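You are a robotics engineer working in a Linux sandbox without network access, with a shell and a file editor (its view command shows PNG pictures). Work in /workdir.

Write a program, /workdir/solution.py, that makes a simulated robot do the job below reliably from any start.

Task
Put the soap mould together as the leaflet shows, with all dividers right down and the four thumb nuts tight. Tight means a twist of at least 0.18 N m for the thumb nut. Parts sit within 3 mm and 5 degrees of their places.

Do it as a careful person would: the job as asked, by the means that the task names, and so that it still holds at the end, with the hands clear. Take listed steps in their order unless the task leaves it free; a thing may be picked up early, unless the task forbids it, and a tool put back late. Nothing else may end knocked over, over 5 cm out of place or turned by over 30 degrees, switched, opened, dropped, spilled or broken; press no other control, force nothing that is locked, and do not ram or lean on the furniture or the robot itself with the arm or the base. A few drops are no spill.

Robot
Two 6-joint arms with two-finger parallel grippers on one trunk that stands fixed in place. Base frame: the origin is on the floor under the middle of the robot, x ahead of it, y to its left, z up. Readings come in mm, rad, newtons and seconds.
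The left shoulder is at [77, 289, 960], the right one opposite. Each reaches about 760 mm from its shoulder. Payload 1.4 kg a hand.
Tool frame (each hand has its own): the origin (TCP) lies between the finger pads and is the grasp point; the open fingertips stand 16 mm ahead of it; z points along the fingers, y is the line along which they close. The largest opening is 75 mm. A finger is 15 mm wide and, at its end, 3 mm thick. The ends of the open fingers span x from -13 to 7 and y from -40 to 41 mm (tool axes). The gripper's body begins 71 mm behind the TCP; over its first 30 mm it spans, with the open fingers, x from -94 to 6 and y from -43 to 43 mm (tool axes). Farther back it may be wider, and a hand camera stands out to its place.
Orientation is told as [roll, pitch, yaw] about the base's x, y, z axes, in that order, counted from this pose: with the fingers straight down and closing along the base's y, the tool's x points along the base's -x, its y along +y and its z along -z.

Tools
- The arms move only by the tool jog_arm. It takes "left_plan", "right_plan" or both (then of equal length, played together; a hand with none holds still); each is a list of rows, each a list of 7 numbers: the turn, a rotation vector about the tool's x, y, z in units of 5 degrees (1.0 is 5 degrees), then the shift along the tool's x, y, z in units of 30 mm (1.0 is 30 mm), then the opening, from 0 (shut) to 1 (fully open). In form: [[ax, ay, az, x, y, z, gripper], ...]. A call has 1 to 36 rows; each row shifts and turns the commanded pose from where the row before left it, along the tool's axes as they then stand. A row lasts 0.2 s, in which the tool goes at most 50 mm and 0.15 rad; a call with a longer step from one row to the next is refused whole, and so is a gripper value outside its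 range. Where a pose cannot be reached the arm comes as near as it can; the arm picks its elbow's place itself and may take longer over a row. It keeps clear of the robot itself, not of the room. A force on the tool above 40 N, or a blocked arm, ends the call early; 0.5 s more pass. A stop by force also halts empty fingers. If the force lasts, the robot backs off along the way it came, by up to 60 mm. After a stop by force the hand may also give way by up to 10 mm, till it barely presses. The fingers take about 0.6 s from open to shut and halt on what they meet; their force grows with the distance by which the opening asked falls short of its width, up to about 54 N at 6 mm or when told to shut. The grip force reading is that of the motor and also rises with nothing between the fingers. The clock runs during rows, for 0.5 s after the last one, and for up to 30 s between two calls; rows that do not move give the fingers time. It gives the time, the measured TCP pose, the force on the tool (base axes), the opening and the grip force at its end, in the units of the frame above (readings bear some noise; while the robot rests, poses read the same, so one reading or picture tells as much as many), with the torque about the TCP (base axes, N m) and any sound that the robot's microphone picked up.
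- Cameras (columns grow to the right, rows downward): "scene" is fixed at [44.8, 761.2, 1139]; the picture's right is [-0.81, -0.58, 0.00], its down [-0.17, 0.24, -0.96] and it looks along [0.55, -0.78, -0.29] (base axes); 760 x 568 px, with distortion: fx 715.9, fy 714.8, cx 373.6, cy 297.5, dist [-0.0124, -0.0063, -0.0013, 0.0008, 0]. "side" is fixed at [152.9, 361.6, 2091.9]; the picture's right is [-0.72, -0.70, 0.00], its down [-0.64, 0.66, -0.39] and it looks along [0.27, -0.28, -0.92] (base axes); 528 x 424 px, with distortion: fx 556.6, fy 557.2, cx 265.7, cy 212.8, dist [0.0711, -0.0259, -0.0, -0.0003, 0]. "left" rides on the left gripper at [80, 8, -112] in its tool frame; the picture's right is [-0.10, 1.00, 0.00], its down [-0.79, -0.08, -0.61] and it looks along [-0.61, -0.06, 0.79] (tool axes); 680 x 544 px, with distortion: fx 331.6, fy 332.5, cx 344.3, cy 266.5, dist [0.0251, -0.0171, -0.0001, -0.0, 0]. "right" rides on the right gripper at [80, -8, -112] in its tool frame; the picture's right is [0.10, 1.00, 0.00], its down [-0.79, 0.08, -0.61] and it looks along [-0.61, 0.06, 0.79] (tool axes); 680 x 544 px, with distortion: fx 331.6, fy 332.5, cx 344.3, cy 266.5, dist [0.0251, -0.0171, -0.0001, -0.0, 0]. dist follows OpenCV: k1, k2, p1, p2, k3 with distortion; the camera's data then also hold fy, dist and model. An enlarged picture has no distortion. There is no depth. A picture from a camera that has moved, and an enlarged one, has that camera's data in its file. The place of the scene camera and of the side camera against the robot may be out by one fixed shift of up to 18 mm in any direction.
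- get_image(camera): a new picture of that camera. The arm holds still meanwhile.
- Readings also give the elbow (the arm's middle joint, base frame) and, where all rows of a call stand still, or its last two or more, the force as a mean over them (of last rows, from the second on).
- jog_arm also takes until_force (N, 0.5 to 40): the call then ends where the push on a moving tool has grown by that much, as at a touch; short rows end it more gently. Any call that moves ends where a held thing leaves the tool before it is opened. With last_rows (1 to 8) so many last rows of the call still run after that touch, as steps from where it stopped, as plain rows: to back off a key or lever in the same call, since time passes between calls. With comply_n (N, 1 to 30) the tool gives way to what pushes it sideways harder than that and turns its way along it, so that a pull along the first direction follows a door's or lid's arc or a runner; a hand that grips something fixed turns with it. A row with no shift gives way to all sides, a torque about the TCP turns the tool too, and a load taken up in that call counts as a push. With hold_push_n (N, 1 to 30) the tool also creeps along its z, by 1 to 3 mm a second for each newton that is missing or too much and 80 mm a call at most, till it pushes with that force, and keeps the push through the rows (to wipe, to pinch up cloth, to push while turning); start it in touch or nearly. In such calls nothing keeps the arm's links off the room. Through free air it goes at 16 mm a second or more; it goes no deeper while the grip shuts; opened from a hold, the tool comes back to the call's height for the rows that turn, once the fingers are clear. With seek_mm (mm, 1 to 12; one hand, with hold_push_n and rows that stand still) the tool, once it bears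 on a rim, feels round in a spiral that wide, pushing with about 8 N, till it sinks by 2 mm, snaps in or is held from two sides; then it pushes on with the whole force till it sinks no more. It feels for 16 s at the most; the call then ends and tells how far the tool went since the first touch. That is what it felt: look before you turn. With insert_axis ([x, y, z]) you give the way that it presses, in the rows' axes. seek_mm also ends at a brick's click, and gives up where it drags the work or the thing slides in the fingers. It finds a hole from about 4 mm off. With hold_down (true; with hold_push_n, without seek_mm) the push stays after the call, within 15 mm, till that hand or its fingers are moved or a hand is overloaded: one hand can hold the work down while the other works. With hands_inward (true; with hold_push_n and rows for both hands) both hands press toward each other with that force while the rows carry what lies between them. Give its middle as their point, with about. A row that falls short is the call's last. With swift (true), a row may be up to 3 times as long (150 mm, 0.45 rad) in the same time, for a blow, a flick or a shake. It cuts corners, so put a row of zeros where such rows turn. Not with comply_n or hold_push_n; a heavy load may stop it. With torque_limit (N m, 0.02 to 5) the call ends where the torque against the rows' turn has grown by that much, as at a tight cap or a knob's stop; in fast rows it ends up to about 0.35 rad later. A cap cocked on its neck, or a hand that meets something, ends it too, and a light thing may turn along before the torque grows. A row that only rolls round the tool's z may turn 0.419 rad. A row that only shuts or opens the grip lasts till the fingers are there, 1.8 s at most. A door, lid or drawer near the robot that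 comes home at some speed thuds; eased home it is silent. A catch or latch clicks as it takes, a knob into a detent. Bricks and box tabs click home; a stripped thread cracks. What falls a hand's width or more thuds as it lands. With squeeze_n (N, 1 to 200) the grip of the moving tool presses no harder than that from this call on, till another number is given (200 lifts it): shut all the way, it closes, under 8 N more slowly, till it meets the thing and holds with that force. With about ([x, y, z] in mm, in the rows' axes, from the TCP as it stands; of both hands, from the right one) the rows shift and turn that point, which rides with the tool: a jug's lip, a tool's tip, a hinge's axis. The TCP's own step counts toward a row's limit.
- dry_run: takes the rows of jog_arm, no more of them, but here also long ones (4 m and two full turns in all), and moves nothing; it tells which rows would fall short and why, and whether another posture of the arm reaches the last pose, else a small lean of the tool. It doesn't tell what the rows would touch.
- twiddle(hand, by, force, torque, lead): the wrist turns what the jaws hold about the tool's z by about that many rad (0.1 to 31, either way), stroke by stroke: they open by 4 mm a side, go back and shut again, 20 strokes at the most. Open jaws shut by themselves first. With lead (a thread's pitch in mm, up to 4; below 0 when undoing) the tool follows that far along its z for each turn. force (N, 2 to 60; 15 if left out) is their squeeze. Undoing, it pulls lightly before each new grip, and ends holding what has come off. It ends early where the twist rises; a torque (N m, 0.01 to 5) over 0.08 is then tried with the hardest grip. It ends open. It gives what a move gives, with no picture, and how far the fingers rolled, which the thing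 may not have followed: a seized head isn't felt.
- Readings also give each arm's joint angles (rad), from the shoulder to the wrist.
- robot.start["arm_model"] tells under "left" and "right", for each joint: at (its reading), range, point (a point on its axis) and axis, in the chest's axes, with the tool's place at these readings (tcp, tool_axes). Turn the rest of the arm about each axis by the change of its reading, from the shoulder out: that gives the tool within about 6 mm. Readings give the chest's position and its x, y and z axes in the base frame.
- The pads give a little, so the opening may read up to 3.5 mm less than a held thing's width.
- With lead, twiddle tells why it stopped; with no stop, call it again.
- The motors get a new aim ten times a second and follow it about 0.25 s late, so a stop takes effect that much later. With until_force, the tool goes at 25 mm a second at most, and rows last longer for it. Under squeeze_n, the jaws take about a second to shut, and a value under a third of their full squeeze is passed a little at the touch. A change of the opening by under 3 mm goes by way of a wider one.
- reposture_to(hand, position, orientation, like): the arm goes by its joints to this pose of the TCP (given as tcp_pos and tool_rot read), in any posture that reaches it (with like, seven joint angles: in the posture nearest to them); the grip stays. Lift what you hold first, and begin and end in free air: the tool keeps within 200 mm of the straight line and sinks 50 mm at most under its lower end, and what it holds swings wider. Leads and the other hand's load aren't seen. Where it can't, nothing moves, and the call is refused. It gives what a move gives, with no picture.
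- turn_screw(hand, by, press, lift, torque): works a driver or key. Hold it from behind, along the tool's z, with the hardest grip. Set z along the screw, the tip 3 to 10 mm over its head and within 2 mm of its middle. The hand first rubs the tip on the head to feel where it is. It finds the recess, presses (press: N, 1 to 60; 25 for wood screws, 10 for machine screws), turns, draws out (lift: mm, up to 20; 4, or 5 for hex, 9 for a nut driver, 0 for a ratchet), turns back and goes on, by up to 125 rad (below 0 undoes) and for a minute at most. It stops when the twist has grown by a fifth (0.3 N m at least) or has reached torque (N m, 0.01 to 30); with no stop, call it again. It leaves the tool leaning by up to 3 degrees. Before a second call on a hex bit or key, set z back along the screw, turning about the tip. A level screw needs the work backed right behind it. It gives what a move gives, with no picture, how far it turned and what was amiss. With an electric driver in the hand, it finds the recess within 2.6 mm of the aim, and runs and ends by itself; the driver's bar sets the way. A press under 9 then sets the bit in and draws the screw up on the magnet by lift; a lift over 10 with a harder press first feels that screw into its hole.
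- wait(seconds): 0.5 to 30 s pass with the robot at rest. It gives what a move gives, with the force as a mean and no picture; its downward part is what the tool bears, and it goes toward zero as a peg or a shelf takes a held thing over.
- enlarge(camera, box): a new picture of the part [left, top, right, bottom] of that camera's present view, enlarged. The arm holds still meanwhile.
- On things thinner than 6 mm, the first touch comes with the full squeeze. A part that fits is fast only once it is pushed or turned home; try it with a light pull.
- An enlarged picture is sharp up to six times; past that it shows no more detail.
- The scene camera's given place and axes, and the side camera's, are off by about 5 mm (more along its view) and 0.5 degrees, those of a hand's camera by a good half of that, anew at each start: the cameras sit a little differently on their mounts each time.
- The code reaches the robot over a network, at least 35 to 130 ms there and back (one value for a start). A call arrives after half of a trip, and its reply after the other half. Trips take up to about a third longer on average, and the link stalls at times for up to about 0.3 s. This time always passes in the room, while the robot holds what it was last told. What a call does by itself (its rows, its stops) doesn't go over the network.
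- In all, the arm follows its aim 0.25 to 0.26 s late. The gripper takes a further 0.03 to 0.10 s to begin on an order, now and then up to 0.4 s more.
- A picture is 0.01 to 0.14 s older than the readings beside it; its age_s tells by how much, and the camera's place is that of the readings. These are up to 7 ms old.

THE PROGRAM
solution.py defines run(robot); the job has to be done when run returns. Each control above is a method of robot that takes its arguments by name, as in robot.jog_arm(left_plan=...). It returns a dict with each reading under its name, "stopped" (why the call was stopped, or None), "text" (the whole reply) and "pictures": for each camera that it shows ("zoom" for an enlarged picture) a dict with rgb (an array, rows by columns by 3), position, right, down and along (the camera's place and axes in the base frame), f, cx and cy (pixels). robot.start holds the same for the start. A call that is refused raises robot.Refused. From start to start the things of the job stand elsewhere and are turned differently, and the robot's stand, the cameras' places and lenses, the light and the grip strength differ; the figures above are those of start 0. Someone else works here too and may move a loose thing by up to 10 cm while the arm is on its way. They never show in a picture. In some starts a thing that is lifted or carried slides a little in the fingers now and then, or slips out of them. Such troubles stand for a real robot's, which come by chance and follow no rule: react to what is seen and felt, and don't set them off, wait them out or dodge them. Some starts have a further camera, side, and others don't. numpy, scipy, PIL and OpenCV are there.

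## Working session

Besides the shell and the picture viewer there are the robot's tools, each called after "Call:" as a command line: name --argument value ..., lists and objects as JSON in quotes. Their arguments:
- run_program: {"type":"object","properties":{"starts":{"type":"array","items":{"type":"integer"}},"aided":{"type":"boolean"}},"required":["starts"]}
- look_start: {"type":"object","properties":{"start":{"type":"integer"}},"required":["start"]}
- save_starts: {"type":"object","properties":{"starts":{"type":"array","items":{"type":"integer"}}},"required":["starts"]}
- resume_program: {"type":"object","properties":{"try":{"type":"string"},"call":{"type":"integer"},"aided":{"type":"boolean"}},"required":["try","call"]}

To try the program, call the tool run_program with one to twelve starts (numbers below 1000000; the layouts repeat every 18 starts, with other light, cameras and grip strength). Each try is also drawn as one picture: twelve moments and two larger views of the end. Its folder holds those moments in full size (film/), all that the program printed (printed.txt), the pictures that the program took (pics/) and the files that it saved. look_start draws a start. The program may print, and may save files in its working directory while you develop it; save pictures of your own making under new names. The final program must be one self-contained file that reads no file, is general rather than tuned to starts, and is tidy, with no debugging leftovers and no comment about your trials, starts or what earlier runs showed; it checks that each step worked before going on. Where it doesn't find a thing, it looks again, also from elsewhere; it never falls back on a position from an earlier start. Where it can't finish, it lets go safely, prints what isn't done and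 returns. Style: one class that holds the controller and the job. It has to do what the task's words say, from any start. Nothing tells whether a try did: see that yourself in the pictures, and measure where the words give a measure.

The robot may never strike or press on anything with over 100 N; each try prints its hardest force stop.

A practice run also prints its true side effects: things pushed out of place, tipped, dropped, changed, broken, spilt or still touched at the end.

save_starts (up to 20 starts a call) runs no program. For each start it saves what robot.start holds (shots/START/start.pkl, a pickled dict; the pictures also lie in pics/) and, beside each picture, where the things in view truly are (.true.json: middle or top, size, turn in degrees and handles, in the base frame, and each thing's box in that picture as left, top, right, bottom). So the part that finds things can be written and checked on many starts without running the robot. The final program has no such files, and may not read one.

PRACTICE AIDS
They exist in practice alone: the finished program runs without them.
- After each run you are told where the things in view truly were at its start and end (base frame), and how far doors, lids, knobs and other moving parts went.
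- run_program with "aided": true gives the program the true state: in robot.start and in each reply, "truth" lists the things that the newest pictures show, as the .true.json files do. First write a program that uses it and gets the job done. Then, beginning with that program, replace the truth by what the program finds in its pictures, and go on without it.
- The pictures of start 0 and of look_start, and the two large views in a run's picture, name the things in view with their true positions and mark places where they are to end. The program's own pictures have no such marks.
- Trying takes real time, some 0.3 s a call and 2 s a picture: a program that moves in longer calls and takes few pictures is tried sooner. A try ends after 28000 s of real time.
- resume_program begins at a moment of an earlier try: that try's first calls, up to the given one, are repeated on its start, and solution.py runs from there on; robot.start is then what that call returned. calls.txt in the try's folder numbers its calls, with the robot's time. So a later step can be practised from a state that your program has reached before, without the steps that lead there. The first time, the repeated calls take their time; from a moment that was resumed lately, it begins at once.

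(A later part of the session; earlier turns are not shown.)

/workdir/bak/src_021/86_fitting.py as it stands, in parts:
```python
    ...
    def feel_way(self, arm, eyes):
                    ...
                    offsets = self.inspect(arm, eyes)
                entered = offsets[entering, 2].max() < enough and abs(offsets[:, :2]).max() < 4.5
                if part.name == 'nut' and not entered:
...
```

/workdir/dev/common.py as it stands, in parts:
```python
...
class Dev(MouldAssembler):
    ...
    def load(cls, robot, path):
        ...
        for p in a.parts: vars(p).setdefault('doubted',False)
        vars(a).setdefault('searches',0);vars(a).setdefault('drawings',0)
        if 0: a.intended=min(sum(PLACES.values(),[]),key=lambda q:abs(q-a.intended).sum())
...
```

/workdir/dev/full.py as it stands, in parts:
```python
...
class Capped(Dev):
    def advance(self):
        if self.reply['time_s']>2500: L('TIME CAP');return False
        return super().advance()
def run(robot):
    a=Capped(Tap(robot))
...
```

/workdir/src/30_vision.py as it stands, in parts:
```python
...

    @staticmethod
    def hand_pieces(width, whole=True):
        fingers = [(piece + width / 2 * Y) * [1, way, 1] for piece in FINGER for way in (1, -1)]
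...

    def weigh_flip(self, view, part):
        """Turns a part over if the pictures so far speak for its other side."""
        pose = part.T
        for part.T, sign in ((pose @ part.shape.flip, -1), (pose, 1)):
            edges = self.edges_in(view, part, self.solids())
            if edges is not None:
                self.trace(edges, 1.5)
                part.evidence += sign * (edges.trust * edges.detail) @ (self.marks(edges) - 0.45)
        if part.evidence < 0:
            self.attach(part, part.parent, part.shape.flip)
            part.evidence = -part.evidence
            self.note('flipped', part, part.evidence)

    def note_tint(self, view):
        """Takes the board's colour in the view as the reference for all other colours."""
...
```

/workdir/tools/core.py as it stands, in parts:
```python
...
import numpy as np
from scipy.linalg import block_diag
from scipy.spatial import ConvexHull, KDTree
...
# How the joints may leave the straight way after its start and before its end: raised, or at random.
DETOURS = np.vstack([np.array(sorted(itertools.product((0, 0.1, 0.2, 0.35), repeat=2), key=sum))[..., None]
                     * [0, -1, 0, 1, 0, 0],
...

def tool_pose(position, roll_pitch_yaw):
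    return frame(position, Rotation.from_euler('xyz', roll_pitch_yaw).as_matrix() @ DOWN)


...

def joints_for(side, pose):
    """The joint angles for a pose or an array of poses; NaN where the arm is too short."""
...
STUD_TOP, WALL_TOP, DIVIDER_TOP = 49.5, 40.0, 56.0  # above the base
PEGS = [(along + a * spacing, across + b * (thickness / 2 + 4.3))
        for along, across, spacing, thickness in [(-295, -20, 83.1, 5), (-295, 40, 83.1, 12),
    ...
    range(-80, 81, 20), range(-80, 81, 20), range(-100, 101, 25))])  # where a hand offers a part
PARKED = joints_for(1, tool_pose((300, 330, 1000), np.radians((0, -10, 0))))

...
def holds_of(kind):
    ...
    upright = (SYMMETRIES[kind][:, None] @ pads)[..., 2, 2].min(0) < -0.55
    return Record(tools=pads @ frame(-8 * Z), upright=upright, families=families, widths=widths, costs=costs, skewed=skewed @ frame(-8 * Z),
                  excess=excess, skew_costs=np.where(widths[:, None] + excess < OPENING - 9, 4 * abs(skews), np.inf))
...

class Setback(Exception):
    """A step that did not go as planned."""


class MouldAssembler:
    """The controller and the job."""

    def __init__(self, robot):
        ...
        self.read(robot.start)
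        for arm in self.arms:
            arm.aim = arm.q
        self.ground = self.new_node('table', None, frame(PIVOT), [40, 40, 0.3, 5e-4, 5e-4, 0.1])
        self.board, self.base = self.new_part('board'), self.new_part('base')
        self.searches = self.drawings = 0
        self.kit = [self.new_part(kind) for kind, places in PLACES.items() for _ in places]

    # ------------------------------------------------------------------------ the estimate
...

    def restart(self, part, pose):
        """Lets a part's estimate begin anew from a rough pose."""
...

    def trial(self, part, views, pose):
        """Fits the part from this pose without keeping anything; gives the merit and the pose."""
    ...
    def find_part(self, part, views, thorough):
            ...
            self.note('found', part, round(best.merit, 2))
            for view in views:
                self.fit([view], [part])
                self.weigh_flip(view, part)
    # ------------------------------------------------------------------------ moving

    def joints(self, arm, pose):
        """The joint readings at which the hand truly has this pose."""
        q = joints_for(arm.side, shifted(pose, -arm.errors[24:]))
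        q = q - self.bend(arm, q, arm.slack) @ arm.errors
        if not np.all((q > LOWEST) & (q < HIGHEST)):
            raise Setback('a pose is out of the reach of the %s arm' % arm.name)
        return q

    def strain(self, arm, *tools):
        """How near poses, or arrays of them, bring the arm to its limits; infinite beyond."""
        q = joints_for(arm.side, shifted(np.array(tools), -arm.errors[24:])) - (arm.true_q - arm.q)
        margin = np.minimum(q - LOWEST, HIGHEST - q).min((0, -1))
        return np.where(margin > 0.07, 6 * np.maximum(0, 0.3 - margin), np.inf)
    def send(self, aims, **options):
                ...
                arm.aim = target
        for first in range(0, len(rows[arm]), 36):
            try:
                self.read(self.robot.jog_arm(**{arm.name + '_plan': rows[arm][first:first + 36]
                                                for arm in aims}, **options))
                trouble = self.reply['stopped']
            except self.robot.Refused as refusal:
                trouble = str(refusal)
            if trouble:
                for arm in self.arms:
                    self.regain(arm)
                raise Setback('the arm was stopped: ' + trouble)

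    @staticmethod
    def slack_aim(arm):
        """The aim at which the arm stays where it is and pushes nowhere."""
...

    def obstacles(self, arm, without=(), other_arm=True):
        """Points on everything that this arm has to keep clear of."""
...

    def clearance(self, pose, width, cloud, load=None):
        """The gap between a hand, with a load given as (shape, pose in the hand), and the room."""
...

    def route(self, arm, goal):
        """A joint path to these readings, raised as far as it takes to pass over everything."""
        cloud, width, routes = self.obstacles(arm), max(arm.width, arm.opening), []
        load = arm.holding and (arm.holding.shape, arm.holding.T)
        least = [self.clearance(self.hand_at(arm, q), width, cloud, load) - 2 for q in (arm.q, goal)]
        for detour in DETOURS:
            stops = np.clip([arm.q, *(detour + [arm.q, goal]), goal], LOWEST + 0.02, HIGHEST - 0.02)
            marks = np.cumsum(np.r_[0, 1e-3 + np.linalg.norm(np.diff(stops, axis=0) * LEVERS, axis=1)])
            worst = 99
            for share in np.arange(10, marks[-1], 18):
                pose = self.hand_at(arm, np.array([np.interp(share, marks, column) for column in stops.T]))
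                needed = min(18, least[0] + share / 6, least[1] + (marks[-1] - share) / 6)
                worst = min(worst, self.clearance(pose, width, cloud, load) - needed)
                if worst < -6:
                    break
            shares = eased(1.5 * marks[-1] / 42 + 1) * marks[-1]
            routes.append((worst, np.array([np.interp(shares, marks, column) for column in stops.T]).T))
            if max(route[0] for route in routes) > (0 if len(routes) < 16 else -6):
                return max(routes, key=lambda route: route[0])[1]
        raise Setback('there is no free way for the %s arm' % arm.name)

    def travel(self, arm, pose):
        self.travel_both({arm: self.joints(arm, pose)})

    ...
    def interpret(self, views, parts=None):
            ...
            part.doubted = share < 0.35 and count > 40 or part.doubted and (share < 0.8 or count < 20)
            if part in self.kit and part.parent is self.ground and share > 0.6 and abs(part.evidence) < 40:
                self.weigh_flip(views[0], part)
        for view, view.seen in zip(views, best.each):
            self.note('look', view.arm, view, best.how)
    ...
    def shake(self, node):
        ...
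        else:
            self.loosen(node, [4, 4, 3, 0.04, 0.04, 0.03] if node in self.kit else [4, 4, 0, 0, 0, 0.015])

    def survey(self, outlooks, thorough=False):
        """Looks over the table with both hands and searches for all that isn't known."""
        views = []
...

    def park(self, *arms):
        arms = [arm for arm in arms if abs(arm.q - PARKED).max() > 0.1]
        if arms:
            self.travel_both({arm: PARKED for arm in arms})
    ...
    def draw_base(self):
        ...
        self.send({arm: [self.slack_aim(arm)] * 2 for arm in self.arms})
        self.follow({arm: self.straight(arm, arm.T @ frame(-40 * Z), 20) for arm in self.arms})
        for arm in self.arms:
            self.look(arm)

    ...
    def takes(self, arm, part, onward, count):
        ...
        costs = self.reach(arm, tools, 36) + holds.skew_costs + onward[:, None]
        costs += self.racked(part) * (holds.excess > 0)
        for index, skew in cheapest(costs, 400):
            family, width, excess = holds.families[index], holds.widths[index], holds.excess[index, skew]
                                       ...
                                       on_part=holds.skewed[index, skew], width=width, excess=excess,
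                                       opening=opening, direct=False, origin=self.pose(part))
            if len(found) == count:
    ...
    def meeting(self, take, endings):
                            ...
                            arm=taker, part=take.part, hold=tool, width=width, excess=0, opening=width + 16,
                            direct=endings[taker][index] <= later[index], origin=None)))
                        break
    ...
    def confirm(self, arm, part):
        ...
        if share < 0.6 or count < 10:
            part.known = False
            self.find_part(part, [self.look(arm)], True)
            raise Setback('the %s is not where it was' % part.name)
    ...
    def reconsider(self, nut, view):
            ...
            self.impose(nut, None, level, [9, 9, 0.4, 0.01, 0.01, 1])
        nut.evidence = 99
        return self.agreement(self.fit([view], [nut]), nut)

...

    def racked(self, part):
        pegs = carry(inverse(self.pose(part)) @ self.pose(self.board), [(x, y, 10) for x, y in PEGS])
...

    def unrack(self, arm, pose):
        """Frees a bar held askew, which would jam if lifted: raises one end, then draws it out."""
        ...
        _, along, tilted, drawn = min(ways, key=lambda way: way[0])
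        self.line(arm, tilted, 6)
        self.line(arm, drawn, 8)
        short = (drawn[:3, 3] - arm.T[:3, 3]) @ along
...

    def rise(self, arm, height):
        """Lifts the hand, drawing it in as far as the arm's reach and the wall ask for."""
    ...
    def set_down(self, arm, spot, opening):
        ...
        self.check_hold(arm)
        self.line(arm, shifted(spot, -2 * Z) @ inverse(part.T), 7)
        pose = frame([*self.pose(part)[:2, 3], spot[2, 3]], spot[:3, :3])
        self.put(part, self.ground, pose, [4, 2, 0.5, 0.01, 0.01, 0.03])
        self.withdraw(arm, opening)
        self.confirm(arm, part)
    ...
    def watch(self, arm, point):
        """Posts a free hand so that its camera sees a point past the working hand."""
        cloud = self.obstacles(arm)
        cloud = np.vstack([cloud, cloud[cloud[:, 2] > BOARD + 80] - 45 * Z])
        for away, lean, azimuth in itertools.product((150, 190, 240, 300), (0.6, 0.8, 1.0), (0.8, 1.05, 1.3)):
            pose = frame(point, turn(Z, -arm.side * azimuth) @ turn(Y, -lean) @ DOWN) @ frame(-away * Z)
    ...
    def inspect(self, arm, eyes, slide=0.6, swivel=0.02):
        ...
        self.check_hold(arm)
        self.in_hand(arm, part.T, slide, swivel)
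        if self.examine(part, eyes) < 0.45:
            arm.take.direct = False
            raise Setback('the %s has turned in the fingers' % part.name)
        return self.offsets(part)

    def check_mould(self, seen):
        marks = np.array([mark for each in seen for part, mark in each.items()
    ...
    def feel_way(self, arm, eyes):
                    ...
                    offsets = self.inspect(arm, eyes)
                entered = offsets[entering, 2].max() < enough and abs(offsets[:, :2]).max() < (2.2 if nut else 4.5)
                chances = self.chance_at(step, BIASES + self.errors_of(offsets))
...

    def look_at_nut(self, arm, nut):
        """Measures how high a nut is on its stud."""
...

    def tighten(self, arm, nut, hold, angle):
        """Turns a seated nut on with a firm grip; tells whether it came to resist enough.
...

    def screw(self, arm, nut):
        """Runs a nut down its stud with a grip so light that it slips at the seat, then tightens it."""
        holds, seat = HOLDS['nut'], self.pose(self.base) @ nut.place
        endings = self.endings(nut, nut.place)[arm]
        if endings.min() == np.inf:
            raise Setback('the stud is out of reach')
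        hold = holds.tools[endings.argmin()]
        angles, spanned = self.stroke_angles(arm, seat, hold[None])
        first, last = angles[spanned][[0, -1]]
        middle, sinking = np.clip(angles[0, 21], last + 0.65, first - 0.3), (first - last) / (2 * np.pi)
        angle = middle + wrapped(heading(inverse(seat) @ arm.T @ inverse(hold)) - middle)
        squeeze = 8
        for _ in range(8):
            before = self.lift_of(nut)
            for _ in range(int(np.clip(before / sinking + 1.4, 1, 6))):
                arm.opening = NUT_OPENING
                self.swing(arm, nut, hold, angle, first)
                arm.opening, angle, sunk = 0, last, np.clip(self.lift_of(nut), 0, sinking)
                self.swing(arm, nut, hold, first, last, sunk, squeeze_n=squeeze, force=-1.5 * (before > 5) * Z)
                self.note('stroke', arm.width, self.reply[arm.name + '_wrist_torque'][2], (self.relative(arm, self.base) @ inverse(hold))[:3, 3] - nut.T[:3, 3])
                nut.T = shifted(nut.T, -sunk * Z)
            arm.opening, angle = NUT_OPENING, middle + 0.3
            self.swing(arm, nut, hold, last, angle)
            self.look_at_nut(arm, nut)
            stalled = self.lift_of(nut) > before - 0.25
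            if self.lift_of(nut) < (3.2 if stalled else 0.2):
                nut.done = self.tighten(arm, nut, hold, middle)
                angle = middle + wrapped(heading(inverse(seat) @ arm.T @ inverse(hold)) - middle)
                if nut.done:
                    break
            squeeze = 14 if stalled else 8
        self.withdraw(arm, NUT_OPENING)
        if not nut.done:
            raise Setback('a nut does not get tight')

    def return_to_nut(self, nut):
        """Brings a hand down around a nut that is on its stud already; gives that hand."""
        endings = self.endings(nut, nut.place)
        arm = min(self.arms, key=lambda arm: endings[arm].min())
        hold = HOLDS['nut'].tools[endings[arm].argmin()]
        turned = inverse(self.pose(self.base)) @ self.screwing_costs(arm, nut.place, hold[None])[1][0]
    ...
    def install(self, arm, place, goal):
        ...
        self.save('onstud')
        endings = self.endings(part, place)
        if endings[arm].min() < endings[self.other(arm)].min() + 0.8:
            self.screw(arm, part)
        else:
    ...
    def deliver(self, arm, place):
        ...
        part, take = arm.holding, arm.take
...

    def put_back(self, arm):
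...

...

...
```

```bash
cd /workdir; python3 - <<'EOF'
import pickle,glob
s=pickle.load(open(sorted(glob.glob('shots/*/start.pkl'))[0],'rb'))
print(s['arm_model']['left']['range'],s['arm_model']['right']['range'])
EOF
cat tools/t2.py | head -50; cat tools/t7.py | head -30; cat tools/t51.py
```

```text
[[-2.58309, 3.01942], [-1.53589, 2.05949], [0.0, 0.0], [0.03491, 3.05433], [-1.53589, 1.53589], [0.03491, 3.10669], [-2.05949, 2.05949]] [[-2.58309, 3.01942], [-1.53589, 2.05949], [0.0, 0.0], [0.03491, 3.05433], [-1.53589, 1.53589], [0.03491, 3.10669], [-2.05949, 2.05949]]
from off import *
import io,contextlib
USE=[int(x) for x in sys.argv[1].split(',')]
def compare(a,s):
    out=[];tr=truth(s);G=tr[1][1]@inverse(a.pose(a.base))
    if abs(wrapped(heading(G)))>1.5: G=tr[1][1]@frame(rotation=turn(Z,np.pi))@inverse(a.pose(a.base))
    for _ in range(2):
        A=[];B=[]
        for k,T,tilt in tr:
            c=[carry(G,a.pose(p)[:3,3]) for p in a.parts if p.name==k and p.known]
            if c:
                P=min(c,key=lambda P:np.linalg.norm(P-T[:3,3]))
                if np.linalg.norm(P-T[:3,3])<13: A.append(P);B.append(T[:3,3])
        A=np.array(A);B=np.array(B);u=A-A.mean(0);w=B-B.mean(0);R=turn(Z,np.arctan2(np.cross(u,w)[:,2].sum(),(u*w)[:,:2].sum()));G=frame(B.mean(0)-R@A.mean(0),R)@G
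    for k,T,tilt in tr:
        c=[p for p in a.parts if p.name==k and p.known]
        if not c: out.append(k+' MISSING');continue
        P=min((G@a.pose(p) for p in c),key=lambda P:np.linalg.norm(P[:3,3]-T[:3,3]));d=np.linalg.norm(P[:3,3]-T[:3,3])
        tl=np.degrees(np.arccos(min(1,abs(P[2,2]) if k in('end','side') else P[2,2])));flip=k in('end','side') and tilt<45 and P[:3,1]@T[:3,1]<0
        if d>3 or abs(tl-tilt)>6 or flip: out.append('%s d=%.1f tilt %.0f/%.0f %s'%(k,d,tl,tilt,'FLIP'*int(flip)))
    return out
for s in map(int,sys.argv[2:]):
    robot,S=survey(s);a=MouldAssembler(robot);t0=time.time();V=[];ok={};log=io.StringIO()
    with contextlib.redirect_stdout(log):
        for n in [k+7*h for k in USE for h in(0,1)]:
            h,r,p=S[n];a.read(r);arm=getattr(a,h);v=a.new_view(arm,p)
            if not ok.get(h):
                ok[h]=a.find_base(v)
                if not ok[h]: print('!! no base',n);continue
            else:
                a.note_tint(v);f=a.fit([v],[p for p in a.parts if p.known]);print('!!'*(a.agreement(f,a.base)[0]<.7),n,'%.2f/%d'%a.agreement(f,a.base),'%.2f/%d'%a.agreement(f,a.board))
            V.append(a.keep(v))
            if len(V)>=4 and not a.board.known:
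                a.find_board(V)
                for v in V: a.note_tint(v)
                if not a.board.known: print('!! no board')
        t1=time.time()
        for p in sorted(a.kit,key=lambda p:['short divider','long divider','side','end','nut'].index(p.name)): a.find_part(p,V)
    print(s,'%.1f %.1f'%(t1-t0,time.time()-t1),' '.join('%.2f'%getattr(p,'merit',0) for p in a.kit),compare(a,s),[l for l in log.getvalue().split('\n') if '!!' in l or l.startswith('base') and ',' in l])
    if len(sys.argv)==3: print(log.getvalue());sheet([draw(a,v,.75) for v in V[:6]],3,'v/a.png')
from off import *
def world(s):
    a=MouldAssembler(Record(start=pickle.load(open(f'/workdir/shots/{s%18}/start.pkl','rb'))));tr=truth(s);left=list(a.parts)
    for k,T,tilt in tr:
        p=[p for p in left if p.name==k][0];left.remove(p);a.put(p,a.ground,T@frame(rotation=turn(X,np.radians(tilt)*(tilt>8))),np.ones(6));p.known=True
    return a
if __name__=='__main__':
  for s in range(18):
    a=world(s);t=time.time();clouds={arm:a.obstacles(arm,[a.base],False) for arm in a.arms}
    for n,poses in enumerate(a.base_ways()):
        ways=[[a.stud_way(arm,st,poses,clouds[arm]) for st in STUDS] for arm in a.arms]
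        pairs=[(l,r) for l,r in itertools.product(*ways) if l and r and min(x[1,3]-y[1,3] for x,y in zip(l.tools,r.tools))>150]
        if pairs: break
    cloud=np.vstack([carry(a.pose(p),p.shape.skin) for p in a.parts if p is not a.base])
    print(s,n,a.pose(a.base)[:2,3],poses[-1][:2,3],'%.0f'%np.degrees(wrapped(heading(poses[-1])-heading(a.pose(a.base)))),[(l.cost.round(2),r.cost.round(2)) for l,r in pairs],'gap %.0f'%min(box_distance(carry(inverse(p),cloud),np.array([[(-140,-100,-99),(140,100,99)]])) for p in poses),round(time.time()-t,1))
import sys;sys.path.insert(0,'/workdir/tools')
from rep import *
r=sys.argv[1];a=load(r,int(sys.argv[2]))
class Stop(Exception): pass
def route(arm,goal):
    cloud, width = a.obstacles(arm), max(arm.width, arm.opening)
    load = arm.holding and (arm.holding.shape, arm.holding.T)
    print(arm.name,'from',arm.q.round(2),'to',goal.round(2),a.hand_at(arm,goal)[:3,3].round())
    for s in np.linspace(0,1,12):
        q=arm.q+s*(goal-arm.q)+np.array([0,-.2,0,.2,0,0])*(0<s<1);T=a.hand_at(arm,q)
        out=np.vstack([carry(T,np.vstack(a.hand_pieces(width)))]+([carry(T@load[1],load[0].corners)] if load else []))
        print(T[:3,3].round(),round(a.clearance(T,width,cloud,load)),'wall',round(a.wall_gap(T,out)))
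    raise Stop
a.route=route
try: a.advance()
except Stop: pass
print(a.pose(a.board)[:3,3])
```

```bash
cd /workdir; cp -r src bak/src_022b; cd tools; cat > /tmp/e1.py <<'EOF'
from ed import *
# geometry
between('10','PEGS = [','WEIGHTS',"""# On the board: each rack's middle, how far its pegs stand from that, and the bar's thickness.
RACKS = [(-295, -20, 83.1, 5), (-295, 40, 83.1, 12), (-295, 100, 83.1, 12),
         (-240, -100, 42.5, 5), (240, -100, 42.5, 5)]
PEGS = [(along + a * spacing, across + b * (thickness / 2 + 4.3))
        for along, across, spacing, thickness in RACKS for a in (-1, 1) for b in (-1, 1)]
""")
between('10','DETOURS = ','\n\ndef tool_pose',"""RAISINGS = np.array(sorted(itertools.product((0, 0.1, 0.2, 0.35), repeat=2), key=sum))
DETOURS = np.vstack([RAISINGS[..., None] * [0, -1, 0, 1, 0, 0],
                     (np.random.default_rng(0).random((90, 2, 3)) - [0, 0, 0.5])
                     @ [[0, -0.6, 0, 0.6, 0, 0], [0, -0.7, 0.7, 0, 0, 0], [0.7, 0, 0, 0, 0, 0.7]]])
""")
sub('10',"PARKED = joints_for(1, tool_pose((300, 330, 1000), np.radians((0, -10, 0))))",
"""PARKED = {name: joints_for(1, tool_pose((280, aside, 1010), np.radians((0, -10, 0))))
          for name, aside in (('left', 420), ('right', 360))}""")
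sub('10',"""    return Record(tools=pads @ frame(-8 * Z), upright=upright,""","""    unsure = 1 + 1.5 * (abs(pads[:, 0, 3]) < 50) + (abs(pads[:, 2, 3]) - SHAPES[kind].size[2] / 2 + 13) / 4
    return Record(tools=pads @ frame(-8 * Z), upright=upright, unsure=unsure,""")
sub('10','''class Setback(Exception):
    """A step that did not go as planned."""
''','''class Setback(Exception):
    """A step that did not go as planned."""


class Stop(Setback):
    """A move that the robot ended early."""
''')
# motion
between('50','    def joints','    def strain','''    def joints(self, arm, pose):
        """The joint readings at which the hand truly has this pose, or comes within a few mm of it."""
        pose = shifted(pose, -arm.errors[24:])
        inward = unit(arm.links[1] - carry(pose, -WRIST_TO_TCP))
        for short in range(0, 13, 2):
            q = joints_for(arm.side, shifted(pose, short * inward))
            q = q - self.bend(arm, q, arm.slack) @ arm.errors
            if np.all((q > LOWEST) & (q < HIGHEST)):
                return q
        raise Setback('a pose is out of the reach of the %s arm' % arm.name)

''')
between('50',"        for first in range(0, len(rows[arm]), 36):","    @staticmethod\n    def slack_aim",'''        for first in range(0, len(rows[arm]), 36):
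            try:
                self.read(self.robot.jog_arm(**{arm.name + '_plan': rows[arm][first:first + 36]
                                                for arm in aims}, **options))
                lines = self.reply['text'].splitlines()
                trouble = self.reply['stopped'] or next((line for line in lines if 'out of reach' in line), '')
            except self.robot.Refused as refusal:
                trouble = str(refusal)
            if trouble:
                for arm in aims:
                    self.regain(arm)
                raise Stop(trouble)

''')
between('50','    def obstacles','    def clearance','''    def obstacles(self, arm, without=(), parked=False):
        """Points on everything that this arm has to keep clear of, the other one perhaps parked."""
        clouds = [carry(self.pose(part), part.shape.skin) for part in self.parts
                  if part.known and part is not arm.holding and part not in without]
        if self.board.known:
            clouds.append(carry(self.pose(self.board), LEAFLET))
        other = self.other(arm)
        return np.vstack([*clouds, self.berth(other, PARKED[other.name] if parked else other.q)])

    def berth(self, arm, q):
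        """Points around an arm at these readings; the robot lets the other one come no nearer."""
        pose, links = self.hand_at(arm, q), chain(arm.side, q)[1]
        hand = [box_skin(piece.min(0) - room, piece.max(0) + room, 20)
                for piece in self.hand_pieces(arm.width) for room in [15 if piece[:, 2].max() > -60 else 35]]
        centres = np.linspace(links[2:4], links[3:5], 8).reshape(-1, 1, 3)
        return np.vstack([carry(pose, np.vstack(hand)), *(centres + 60 * unit(corners(-Z - X - Y, X + Y + Z)))])

''')
between('50','    def route','    def travel(','''    def route(self, arm, goal):
        """A joint path to these readings, raised as far as it takes to pass over everything."""
        cloud, width = self.obstacles(arm), max(arm.width, arm.opening)
        load = arm.holding and (arm.holding.shape, arm.holding.T)
        least = [self.clearance(self.hand_at(arm, q), width, cloud, load) - 2 for q in (arm.q, goal)]
        for room, slope in ((18, 1 / 6), (12, 1 / 12), (8, 1 / 30)):
            routes = []
            for detour in DETOURS:
                stops = np.clip([arm.q, *(detour + [arm.q, goal]), goal], LOWEST + 0.02, HIGHEST - 0.02)
                marks = np.cumsum(np.r_[0, 1e-3 + np.linalg.norm(np.diff(stops, axis=0) * LEVERS, axis=1)])
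                way, worst = interp1d(marks, stops, axis=0), 99
                for gone in np.arange(10, marks[-1], 18):
                    needed = min(room, least[0] + slope * gone, least[1] + slope * (marks[-1] - gone))
                    worst = min(worst, self.clearance(self.hand_at(arm, way(gone)), width, cloud, load) - needed)
                    if worst < -room / 3:
                        break
                routes.append((worst, way(eased(1.5 * marks[-1] / 42 + 1) * marks[-1])))
                worst, path = max(routes, key=lambda route: route[0])
                if worst > (0 if len(routes) < len(RAISINGS) else -room / 3):
                    return path
        raise Setback('there is no free way for the %s arm' % arm.name)

''')
sub('10','from scipy.linalg import block_diag','from scipy.interpolate import interp1d\nfrom scipy.linalg import block_diag')
between('60','    def park','',"""    def park(self, *arms):
        self.travel_both({arm: PARKED[arm.name] for arm in arms if abs(arm.q - PARKED[arm.name]).max() > 0.1})
""")
for f in ('70','80','85'):
    import glob,re
    p=glob.glob('/workdir/src/'+f+'*')[0];s=open(p).read();s=re.sub(r'(self\.obstacles\([^()]*\]), False\)',r'\1, parked=True)',s);open(p,'w').write(s)
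sub('90','other_arm=False','parked=True')
EOF
python3 /tmp/e1.py 2>&1 || (cp /tmp/e1.py e1.py && python3 e1.py; rm e1.py); grep -n "obstacles(" ../src/* | cut -c1-170
```

```text
Traceback (most recent call last):
  File "/tmp/e1.py", line 1, in <module>
    from ed import *
ModuleNotFoundError: No module named 'ed'
../src/50_motion.py:125:    def obstacles(self, arm, without=(), other_arm=True):
../src/50_motion.py:164:        cloud, width, routes = self.obstacles(arm), max(arm.width, arm.opening), []
../src/70_base.py:49:        clouds = {arm: self.obstacles(arm, [self.base], False) for arm in self.arms}
../src/80_planning.py:29:            cloud = self.obstacles(arm, [part], False)
../src/80_planning.py:39:        holds, cloud, found = HOLDS[part.name], self.obstacles(arm, [part], False), {}
../src/80_planning.py:55:        cloud, size, poses = self.obstacles(self.left, [part], False), part.shape.size, []
../src/80_planning.py:77:        holds, cloud, options = HOLDS[take.part.name], self.obstacles(take.arm, [take.part], False), []
../src/85_handling.py:55:        part, cloud, start = arm.holding, self.obstacles(arm, [self.board]), arm.T
../src/85_handling.py:99:        if self.clearance(pose @ take.on_part, take.opening, self.obstacles(arm, [part], False)) < 0.5:
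../src/86_fitting.py:6:        cloud = self.obstacles(arm)
../src/90_job.py:39:        part, cloud = arm.holding, self.obstacles(arm, other_arm=False)Traceback (most recent call last):
  File "/workdir/tools/e1.py", line 19, in <module>
    sub('10','''class Setback(Exception):
    ~~~^^^^^^^^^^^^^^^^^^^^^^^^^^^^^^^^^^
        """A step that did not go as planned."""
        ^^^^^^^^^^^^^^^^^^^^^^^^^^^^^^^^^^^^^^^^
    ...<5 lines>...
        """A move that the robot ended early."""
        ^^^^^^^^^^^^^^^^^^^^^^^^^^^^^^^^^^^^^^^^
    ''')
    ^^^^
  File "/workdir/tools/ed.py", line 3, in sub
    f=glob.glob('/workdir/src/'+f+'*')[0];s=open(f).read();assert s.count(a)>=1,(f,a[:60]);open(f,'w').write(s.replace(a,b) if c==0 else s.replace(a,b,c))
                                                                  ^^^^^^^^^^^^^
AssertionError: ('/workdir/src/10_geometry.py', 'class Setback(Exception):\n    """A step that did not go as p')
```

```bash
cd /workdir; cp bak/src_022b/* src/; rm -f tools/e1.py; sed -i "s/^sub('10','''class Setback/sub('20','''class Setback/; 1s/.*/import sys;sys.path.insert(0,'\/workdir\/tools')\nfrom ed import */" /tmp/e1.py; python3 /tmp/e1.py; grep -n "obstacles(" src/* | cut -c1-170; grep -n "PARKED" src/* tools/t*.py | cut -c1-120; cat build.py
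```

```text
src/50_motion.py:129:    def obstacles(self, arm, without=(), parked=False):
src/50_motion.py:170:        cloud, width = self.obstacles(arm), max(arm.width, arm.opening)
src/70_base.py:49:        clouds = {arm: self.obstacles(arm, [self.base], parked=True) for arm in self.arms}
src/80_planning.py:29:            cloud = self.obstacles(arm, [part], parked=True)
src/80_planning.py:39:        holds, cloud, found = HOLDS[part.name], self.obstacles(arm, [part], parked=True), {}
src/80_planning.py:55:        cloud, size, poses = self.obstacles(self.left, [part], parked=True), part.shape.size, []
src/80_planning.py:77:        holds, cloud, options = HOLDS[take.part.name], self.obstacles(take.arm, [take.part], parked=True), []
src/85_handling.py:55:        part, cloud, start = arm.holding, self.obstacles(arm, [self.board]), arm.T
src/85_handling.py:99:        if self.clearance(pose @ take.on_part, take.opening, self.obstacles(arm, [part], parked=True)) < 0.5:
src/86_fitting.py:6:        cloud = self.obstacles(arm)
src/90_job.py:39:        part, cloud = arm.holding, self.obstacles(arm, parked=True)
src/10_geometry.py:398:PARKED = {name: joints_for(1, tool_pose((280, aside, 1010), np.radians((0, -10, 0))))
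src/50_motion.py:136:        return np.vstack([*clouds, self.berth(other, PARKED[other.name] if parked else other.q)])
src/60_survey.py:100:        self.travel_both({arm: PARKED[arm.name] for arm in arms if abs(arm.q - PARKED[arm.name]).ma
tools/t20.py:9:        try: print('  park',len(a.route(arm,PARKED)))
import glob,sys,py_compile
s=''.join(open(f).read() for f in sorted(glob.glob('/workdir/src/*.py')))
open('/workdir/tools/core.py','w').write(s)
if len(sys.argv)>1: s+='\n'+open('/workdir/dev/common.py').read()+'\n'+open(sys.argv[1]).read()
open('/workdir/solution.py','w').write(s);compile(s,'solution.py','exec')
```

```bash
cd /workdir; cat > /tmp/e2.py <<'EOF'
import sys;sys.path.insert(0,'/workdir/tools')
from ed import *
sub('50',"""                for arm in aims:
                    self.regain(arm)
                raise Stop""","""                for arm in self.arms:
                    self.regain(arm)
                raise Stop""")
sub('20',"        self.searches = self.drawings = 0\n","        self.searches = self.drawings = 0\n        self.misses, self.audited = [], False\n")
# flips
between('30','    def weigh_flip','    def note_tint','''    def weigh_flip(self, view, part):
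        """Turns a part over if the pictures so far speak for its other side."""
        pose = part.T
        for part.T, sign in ((pose @ part.shape.flip, -1), (pose, 1)):
            edges = self.edges_in(view, part, self.solids())
            if edges is not None:
                self.trace(edges, 1.5)
                part.evidence += sign * (edges.trust * edges.detail) @ (self.marks(edges) - 0.45)
        if part.evidence < 0:
            self.attach(part, part.parent, part.shape.flip)
            self.note('flipped', part, part.evidence)
        part.evidence = min(abs(part.evidence), 6)

''')
between('60',"            if part in self.kit and part.parent is self.ground and share","        for view, view.seen","""        for view, seen in zip(views, best.each):
            for part, (share, _) in seen.items():
                if part in self.kit and part.name != 'nut' and part.parent is not self.base and share > 0.7:
                    self.weigh_flip(view, part)
""")
between('40',"            for view in views:\n                self.fit([view], [part])\n","","""            for view in views:
                if min(self.agreement(self.fit([view], [part]), part)[0], best.merit) > 0.65:
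                    self.weigh_flip(view, part)
""")
sub('85',"        nut.evidence = 99\n","")
# racks
between('40',"    def restart","    def trial",'''    def in_rack(self, part):
        """The pose on the board that a rack allows a bar which stands in it, or None."""
        pose, (length, width, height) = self.relative(part, self.board), part.shape.size
        for along, across, spacing, thickness in RACKS if self.board.known else []:
            off = abs(pose[:3, 3] - (along, across, height / 2))
            if width == thickness and np.all(off < (spacing + length / 2, 7, 12)) and np.all(
                    abs(np.diag(pose)) > (0.99, 0.9, 0.9, 0)):
                return frame((pose[0, 3], across, height / 2), np.diag(np.sign(np.diag(pose)[:3])))
        return None

    def settle(self, part):
        """Tells the filter what a rack does to a bar."""
        if part.parent is self.ground and (pose := self.in_rack(part)) is not None:
            self.impose(part, self.board, pose, [99, 0.7, 0.5, 0.025, 0.004, 0.005])

    def restart(self, part, pose):
        """Lets a part's estimate begin anew from a rough pose."""
        spread = [3, 3, 3, 0.15, 0.15, 0.001] if part.name == 'nut' else [5, 3, 3, 0.12, 0.03, 0.025]
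        self.put(part, self.ground, pose, spread)
        self.settle(part)

''')
sub('60',"""else [4, 4, 0, 0, 0, 0.015])
""","""else [4, 4, 0, 0, 0, 0.015])
        if node in self.kit:
            self.settle(node)
""")
between('85',"    def racked","    def unrack","")
sub('80',"        costs += self.racked(part) * (holds.excess > 0)\n","""        costs += (self.in_rack(part) is not None) * (holds.excess > 0) * holds.unsure[:, None]
        for missed in self.misses:
            costs += 1.5 * np.all(abs(tools - missed) < (0.2, 0.2, 0.2, 25), (-1, -2))
""")
sub('80',"opening=opening, direct=False, origin=self.pose(part))","opening=opening, direct=False, origin=self.pose(part), tries=0)")
sub('80',"later[index], origin=None)))","later[index], origin=None, tries=0)))")
between('85',"        self.line(arm, tilted, 6)\n","    def rise",'''        for goal in (tilted, drawn):
            try:
                self.line(arm, goal, 7)
            except Stop:  # the robot takes a bar that rolls straight for one that slips out
                if arm.width < arm.take.width - 3:
                    raise
                self.line(arm, goal, 7)
        short = (drawn[:3, 3] - arm.T[:3, 3]) @ along
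        if short > 7:
            self.shove(arm, min(short, 20) * along)

    def grasp(self, take, goal, squeeze=200):
        """Goes in from a hover, shuts the fingers and tells whether they met the part."""
        arm = take.arm
        for attempt in range(3):
            if attempt:
                self.line(arm, goal @ frame(-45 * Z), 14)
            self.line(arm, goal @ frame(-26 * Z), 5, learn=0.8)
            miss = abs(step_between(arm.T, goal)[:2])
            if np.all(miss < (2.5, 1.5)):
                break
        if np.any(miss > (6, 4)):
            raise Setback('the hand does not get to the %s' % take.part.name)
        self.line(arm, goal, 6, learn=0.6)
        self.grip(arm, 0, squeeze)
        self.note('gripped', arm.width, step_between(goal, arm.T))
        if not max(-4.5, 2 - take.width) < arm.width - take.width < min(take.width / 8 + 0.6, 3) + take.excess:
            self.withdraw(arm, take.opening)
            return False
        arm.holding, arm.take = take.part, take
        self.in_hand(arm, shifted(inverse(take.hold), step_between(arm.T, goal)[:3] * [1, 0, 1]), 2.5, 0.05)
        return True

    @contextlib.contextmanager
    def trying(self, take):
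        """Notes a hold as a poor one unless what is done with it succeeds."""
        self.misses.append(self.pose(take.part) @ take.on_part)
        yield
        self.misses.pop()

    def pick(self, take):
        arm, part, hover = take.arm, take.part, take.on_part @ frame(-45 * Z)
        self.park(self.other(arm))
        arm.opening = take.opening
        with self.trying(take):
            self.travel(arm, self.pose(part) @ hover)
        self.confirm(arm, part)
        if np.linalg.norm(step_between(arm.T, self.pose(part) @ hover)[:2]) > 8:
            self.line(arm, self.pose(part) @ hover, 8)
            self.confirm(arm, part)
        part.done = part.parent is self.base and part.name != 'nut' and self.sits(part)
        if not part.done:
            with self.trying(take):
                self.lift(arm, part, take)

    def lift(self, arm, part, take):
        pose, jammed = self.pose(part), take.excess > 0 and self.in_rack(part) is not None
        if self.clearance(pose @ take.on_part, take.opening, self.obstacles(arm, [part])) < 0.5:
            raise Setback('something stands too near the %s' % part.name)
        goal = shifted(pose @ take.on_part, -1.5 * (take.width > 45) * Z)  # a flat divider is thin
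        if not self.grasp(take, goal, 5 if jammed else 200):
            part.known, part.place = False, None
            raise Setback('the hand missed the %s' % part.name)
        rise, part.place = 36 if part.place is None else 66, None
        if jammed:
            self.unrack(arm, pose)
            self.grip(arm, 0, 200)
        self.rise(arm, rise)
        self.loosen(self.ground, [1, 1, 0, 0, 0, 0.002])
        self.check_hold(arm)

''')
sub('85',"""        self.line(arm, shifted(spot, -2 * Z) @ inverse(part.T), 7)
""","""        self.line(arm, shifted(spot, -2 * Z) @ inverse(part.T), 7)
        if np.linalg.norm(self.pose(part)[:3, 3] - spot[:3, 3]) > 10:
            raise Setback('the %s does not come down' % part.name)
""")
sub('85',"""            part.known = False
            self.find_part(part, [self.look(arm)], True)""","""            part.known, part.place = False, None
            self.find_part(part, [self.look(arm)], True)""")
# watcher
between('86',"        \"\"\"Posts a free hand","        for away, lean",'''        """Posts a free hand so that its camera sees a point past the working hand, out of its way."""
        cloud, back = self.obstacles(arm), -45 * self.other(arm).T[:3, 2]
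        high = cloud[cloud[:, 2] > BOARD + 80]
        cloud = np.vstack([cloud, high - 40 * Z, high - 80 * Z, high - 80 * Z + back])
''')
sub('86',"(150, 190, 240, 300)","(150, 180, 210, 250, 300)")
sub('86',"abs(offsets[:, :2]).max() < (2.2 if nut else 4.5)","abs(offsets[:, :2]).max() < 4.5")
sub('86',"""        self.in_hand(arm, part.T, slide, swivel)
        if self.examine(part, eyes) < 0.45:
            arm.take.direct = False
            raise Setback('the %s has turned in the fingers' % part.name)
""","""        self.in_hand(arm, part.T, slide, swivel)
        if self.examine(part, eyes) < 0.45:
            arm.take.direct = False
            raise Setback('the %s has turned in the fingers' % part.name)
        if part.name != 'nut' and self.pose(part)[:3, 1] @ self.target(part)[:3, 1] < 0:
            raise Setback('the %s faces the wrong way' % part.name)
""")
# base
sub('70',"""        self.follow({arm: self.straight(arm, arm.T @ frame(-40 * Z), 20) for arm in self.arms})
        for arm in self.arms:
            self.look(arm)""","""        for arm in self.arms:
            self.rise(arm, 40)
        for arm in self.arms:
            self.look(arm)""")
# nuts
between('87',"    def look_at_nut","    def tighten",'''    def bearing(self, arm, nut, hold, near):
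        """The angle about the stud at which the hand stands."""
        return near + wrapped(heading(inverse(self.pose(self.base) @ nut.place) @ arm.T @ inverse(hold)) - near)

    def look_at_nut(self, arm, nut):
        """Measures how high a nut is on its stud, and where the turning has taken the base."""
        lift = self.lift_of(nut)
        for again in (False, True):
            if again:
                self.loosen(self.base, [7, 7, 0, 0, 0, 0.04])
                self.check_mould([self.look(arm, parts=self.mould()).seen])
            seat = self.pose(self.base) @ nut.place
            self.put(nut, self.base, shifted(seat, lift * Z), [0.3, 0.3, 2, 0.02, 0.02, 0.001])
            self.loosen(self.base, [1.5, 1.5, 0, 0, 0, 0.008])
            seen = self.look(arm, carry(seat, corners((-60, -60, -40), (60, 60, 45))), self.mould()).seen
            self.note('nut', self.lift_of(nut), seen[nut], self.pose(self.base)[:2, 3], heading(self.pose(self.base)))
            if seen[nut][0] > 0.5 - 0.1 * again and self.lift_of(nut) < 7.5:
                return
        nut.known, nut.place = False, None
        raise Setback('the nut is not on its stud')

    def run_down(self, arm, nut, hold, first, last):
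        """Turns a nut by up to five strokes between two angles; tells whether it came to resist."""
        sinking = (first - last) / (2 * np.pi)
        for _ in range(int(np.clip(self.lift_of(nut) / sinking + 1.6, 1, 5))):
            arm.opening = NUT_OPENING
            self.swing(arm, nut, hold, self.bearing(arm, nut, hold, (first + last) / 2), first)
            arm.opening, sunk = 0, np.clip(self.lift_of(nut), 0, sinking)
            try:
                self.swing(arm, nut, hold, first, last, sunk, squeeze_n=22, torque_limit=0.08,
                           force=-1.5 * (self.lift_of(nut) > 5) * Z)
            except Stop as stop:
                self.note('stopped', stop, arm.width, self.lift_of(nut), self.bearing(arm, nut, hold, (first + last) / 2) - first)
                return True
            self.note('stroke', arm.width, self.reply[arm.name + '_wrist_torque'][2], (self.relative(arm, self.base) @ inverse(hold))[:3, 3] - nut.T[:3, 3])
            if arm.width < 20:
                raise Setback('the hand has lost the nut')
            nut.T = shifted(nut.T, -sunk * Z)
        return False

''')
between('87',"    def screw(","","""    def screw(self, arm, nut):
        \"\"\"Runs a nut down its stud till it resists, then tightens it.\"\"\"
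        endings = self.endings(nut, nut.place)[arm]
        if endings.min() == np.inf:
            raise Setback('the stud is out of reach')
        hold = HOLDS['nut'].tools[endings.argmin()]
        angles, spanned = self.stroke_angles(arm, self.pose(self.base) @ nut.place, hold[None])
        first, last = angles[spanned][[0, -1]]
        middle = np.clip(angles[0, 21], last + 0.65, first - 0.3)
        for _ in range(12):
            before = self.lift_of(nut)
            resists = self.run_down(arm, nut, hold, first, last)
            arm.opening = NUT_OPENING
            self.swing(arm, nut, hold, self.bearing(arm, nut, hold, middle), middle + 0.3)
            self.look_at_nut(arm, nut)
            if self.lift_of(nut) < (3.2 if resists or self.lift_of(nut) > before - 0.25 else 0):
                nut.done = self.tighten(arm, nut, hold, middle)
                if nut.done:
                    break
        self.withdraw(arm, NUT_OPENING)
        if not nut.done:
            raise Setback('a nut does not get tight')

    def screwer(self, nut, present=None):
        \"\"\"The arm that turns a nut best, and its hold; it shouldn't have to reach across.\"\"\"
        endings, aside = self.endings(nut, nut.place), self.pose(nut)[1, 3]
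        arm = min(self.arms, key=lambda arm: endings[arm].min() + max(0, -arm.side * aside) / 60 - 0.8 * (arm is present))
        return arm, HOLDS['nut'].tools[endings[arm].argmin()]

    def return_to_nut(self, nut):
        \"\"\"Brings a hand down around a nut that is on its stud already; gives that hand.\"\"\"
        arm, hold = self.screwer(nut)
        turned = inverse(self.pose(self.base)) @ self.screwing_costs(arm, nut.place, hold[None])[1][0]
        self.park(self.other(arm))
        arm.opening = NUT_OPENING + 6
        self.travel(arm, shifted(self.pose(self.base) @ turned, 40 * Z) @ hold)
        self.look_at_nut(arm, nut)
        self.line(arm, shifted(self.pose(self.base) @ turned, self.lift_of(nut) * Z) @ hold, 8)
        return arm
""")
sub('90',"""        endings = self.endings(part, place)
        if endings[arm].min() < endings[self.other(arm)].min() + 0.8:
""","""        if self.screwer(part, arm)[0] is arm:
""")
between('90',"        take.hold = inverse(part.T)\n","    def put_back","""        take.hold, take.tries = inverse(part.T), take.tries + 1
        cost, goal = self.placing_costs(arm, part, place, take.hold[None])
        if take.direct and cost[0] < np.inf and take.tries < 4:
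            return self.install(arm, place, goal[0])
        self.park(self.other(arm))
        part.place, endings = None, self.endings(part, place)
        if take.tries < 6 and (stop := self.stopover(take, self.spots(part), endings)):
            return self.set_down(arm, *stop[1:])
        if take.tries < 8 and (meeting := self.meeting(take, endings)):
            return self.hand_over(arm, *meeting[1:])
        return self.put_back(arm)

""")
between('90',"    def recover","    def run(",'''    def recover(self):
        """Gets the hands free of the work and of each other after a setback, and notes what they have lost."""
        self.drop_views()
        for arm in sorted(self.arms, key=lambda arm: -arm.T[2, 3]):
            part, other = arm.holding, self.other(arm)
            if part and abs(arm.width - arm.take.width) > 3 + arm.take.excess * (arm.width > arm.take.width):
                self.restart(part, self.pose(part))
                part.known, part.place, arm.holding = False, None, None
            with contextlib.suppress(Setback):
                if arm.holding:
                    self.grip(arm, 0, 200)
                elif arm.opening == 0 and arm.width > 2:
                    self.grip(arm, min(arm.width + 12, OPENING))
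                if arm.T[2, 3] < BOARD + 120:
                    self.rise(arm, min(60, BOARD + 130 - arm.T[2, 3]))
                elif not arm.holding and self.clearance(arm.T, arm.width, self.berth(other, other.q)) < 20:
                    self.line(arm, shifted(arm.T, 50 * arm.side * Y + 15 * Z), 20)

''')
sub('90',"""        if self.next_place() is None:
            return False
""","""        if self.next_place() is None:
            return not self.audit()
""")
sub('90',"    def advance(self):",'''    def audit(self):
        """Looks the finished mould over with both hands; tells whether all is still in its place."""
        for arm in self.arms:
            arm.opening = 0
        self.travel_both({arm: OUTLOOKS[0] for arm in self.arms})
        bounds = carry(self.pose(self.base), self.base.shape.corners)
        self.loosen(self.base, [3, 3, 0, 0, 0, 0.02])
        seen = [self.look(arm, bounds, self.mould()).seen for arm in self.arms]
        self.note('audit', [[(part.name[:2], round(each[part][0], 2), each[part][1]) for part in self.kit] for each in seen])
        for part in self.kit:
            if all(each[part][0] < 0.3 < 0.6 < each[self.base][0] and each[part][1] > 12 for each in seen):
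                part.known, part.done, part.place = False, False, None
        return all(part.done for part in self.kit)

    def advance(self):''')
sub('20',"        self.misses, self.audited = [], False\n","        self.misses = []\n")
EOF
python3 /tmp/e2.py; sed -i "s/vars(a).setdefault('searches',0);/vars(a).setdefault('misses',[]);vars(a).setdefault('searches',0);/" dev/common.py; python3 build.py dev/full.py; python3 tools/names.py; grep -n "racked" src/*; sh tools/all2.sh 0,1,2,3 2>&1 | cut -c1-200
```

```text
undefined set()
self.? {'show', 'note', 'save'} unused methods set()
unused top set()
attr? {'standard_t', 'stop', 'query', 'reposture_to', 'start', 'default_rng', 'jog_arm', 'equations', 'Refused', 'show', 'enlarge', 'note'}
Traceback (most recent call last):
  File "/workdir/tools/t2.py", line 38, in <module>
    for p in sorted(a.kit,key=lambda p:['short divider','long divider','side','end','nut'].index(p.name)): a.find_part(p,V)
                                                                                                           ~~~~~~~~~~~^^^^^
TypeError: MouldAssembler.find_part() missing 1 required positional argument: 'thorough'
Traceback (most recent call last):
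  File "/workdir/tools/t2.py", line 38, in <module>
    for p in sorted(a.kit,key=lambda p:['short divider','long divider','side','end','nut'].index(p.name)): a.find_part(p,V)
                                                                                                           ~~~~~~~~~~~^^^^^
TypeError: MouldAssembler.find_part() missing 1 required positional argument: 'thorough'
```

```bash
cd /workdir; cat > /tmp/e3.py <<'EOF'
import sys;sys.path.insert(0,'/workdir/tools')
from ed import *
sub('90',"""                if arm.holding:
                    self.grip(arm, 0, 200)
                elif arm.opening == 0 and arm.width > 2:""","""                if not arm.holding and arm.opening == 0 and arm.width > 2:""")
sub('90',"""50 * arm.side * Y + 15 * Z), 20)
""","""50 * arm.side * Y + 15 * Z), 20)
                if arm.holding:
                    self.grip(arm, 0, 200)
""")
EOF
python3 /tmp/e3.py; python3 build.py dev/full.py; sed -i "s/a.find_part(p,V)/a.find_part(p,V,False)/; s/'%.2f'%getattr(p,'merit',0) for p in a.kit/'%.1f'%p.evidence for p in a.kit/; s/^USE=/MouldAssembler.note=lambda *a:None\nUSE=/" tools/t2.py; sh tools/all2.sh 0,1,2,3 2>&1 | cut -c1-200
```

```text
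0 3.8 18.1 6.0 6.0 6.0 6.0 6.0 6.0 6.0 6.0 6.0 6.0 6.0 [] []
Traceback (most recent call last):
  File "/workdir/tools/t2.py", line 24, in <module>
    robot,S=survey(s);a=MouldAssembler(robot);t0=time.time();V=[];ok={};log=io.StringIO()
            ~~~~~~^^^
  File "/workdir/tools/off.py", line 22, in survey
    L=pickle.load(open(run+'/log.pkl','rb'));fs=sorted(glob.glob(run+'/pics/*zoom.png'));out=[]
                  ~~~~^^^^^^^^^^^^^^^^^^^^^
FileNotFoundError: [Errno 2] No such file or directory: '/workdir/runs/019_start1/log.pkl'
9 3.7 18.5 6.0 6.0 4.7 6.0 6.0 6.0 3.3 6.0 6.0 6.0 0.0 ['nut d=110.7 tilt 1/0 '] []
10 3.5 18.3 6.0 6.0 6.0 6.0 6.0 6.0 0.5 6.0 6.0 6.0 6.0 [] []
11 3.6 18.8 6.0 6.0 6.0 6.0 6.0 6.0 6.0 6.0 6.0 6.0 6.0 [] []
12 3.6 18.3 6.0 0.0 6.0 6.0 6.0 6.0 6.0 6.0 6.0 6.0 0.0 ['end d=254.2 tilt 0/4 FLIP', 'nut d=124.2 tilt 2/90 '] []
13 3.6 18.2 6.0 6.0 6.0 6.0 0.0 6.0 6.0 6.0 6.0 4.0 0.4 ['long divider d=2.8 tilt 9/0 ', 'nut d=4.1 tilt 178/0 '] []
14 3.6 18.0 6.0 6.0 6.0 6.0 6.0 6.0 0.1 6.0 6.0 6.0 4.8 ['short divider d=9.2 tilt 180/0 ', 'nut d=3.7 tilt 13/42 '] ['!! 10 0.60/16 0.72/42']
15 5.2 17.1 6.0 6.0 6.0 6.0 6.0 6.0 6.0 6.0 6.0 6.0 0.0 ['nut d=123.6 tilt 1/90 '] []
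16 3.3 16.8 6.0 6.0 6.0 6.0 6.0 6.0 2.9 6.0 6.0 6.0 0.0 ['nut d=70.6 tilt 1/0 '] []
17 3.4 16.8 6.0 6.0 6.0 6.0 6.0 6.0 6.0 6.0 6.0 6.0 6.0 [] []
```

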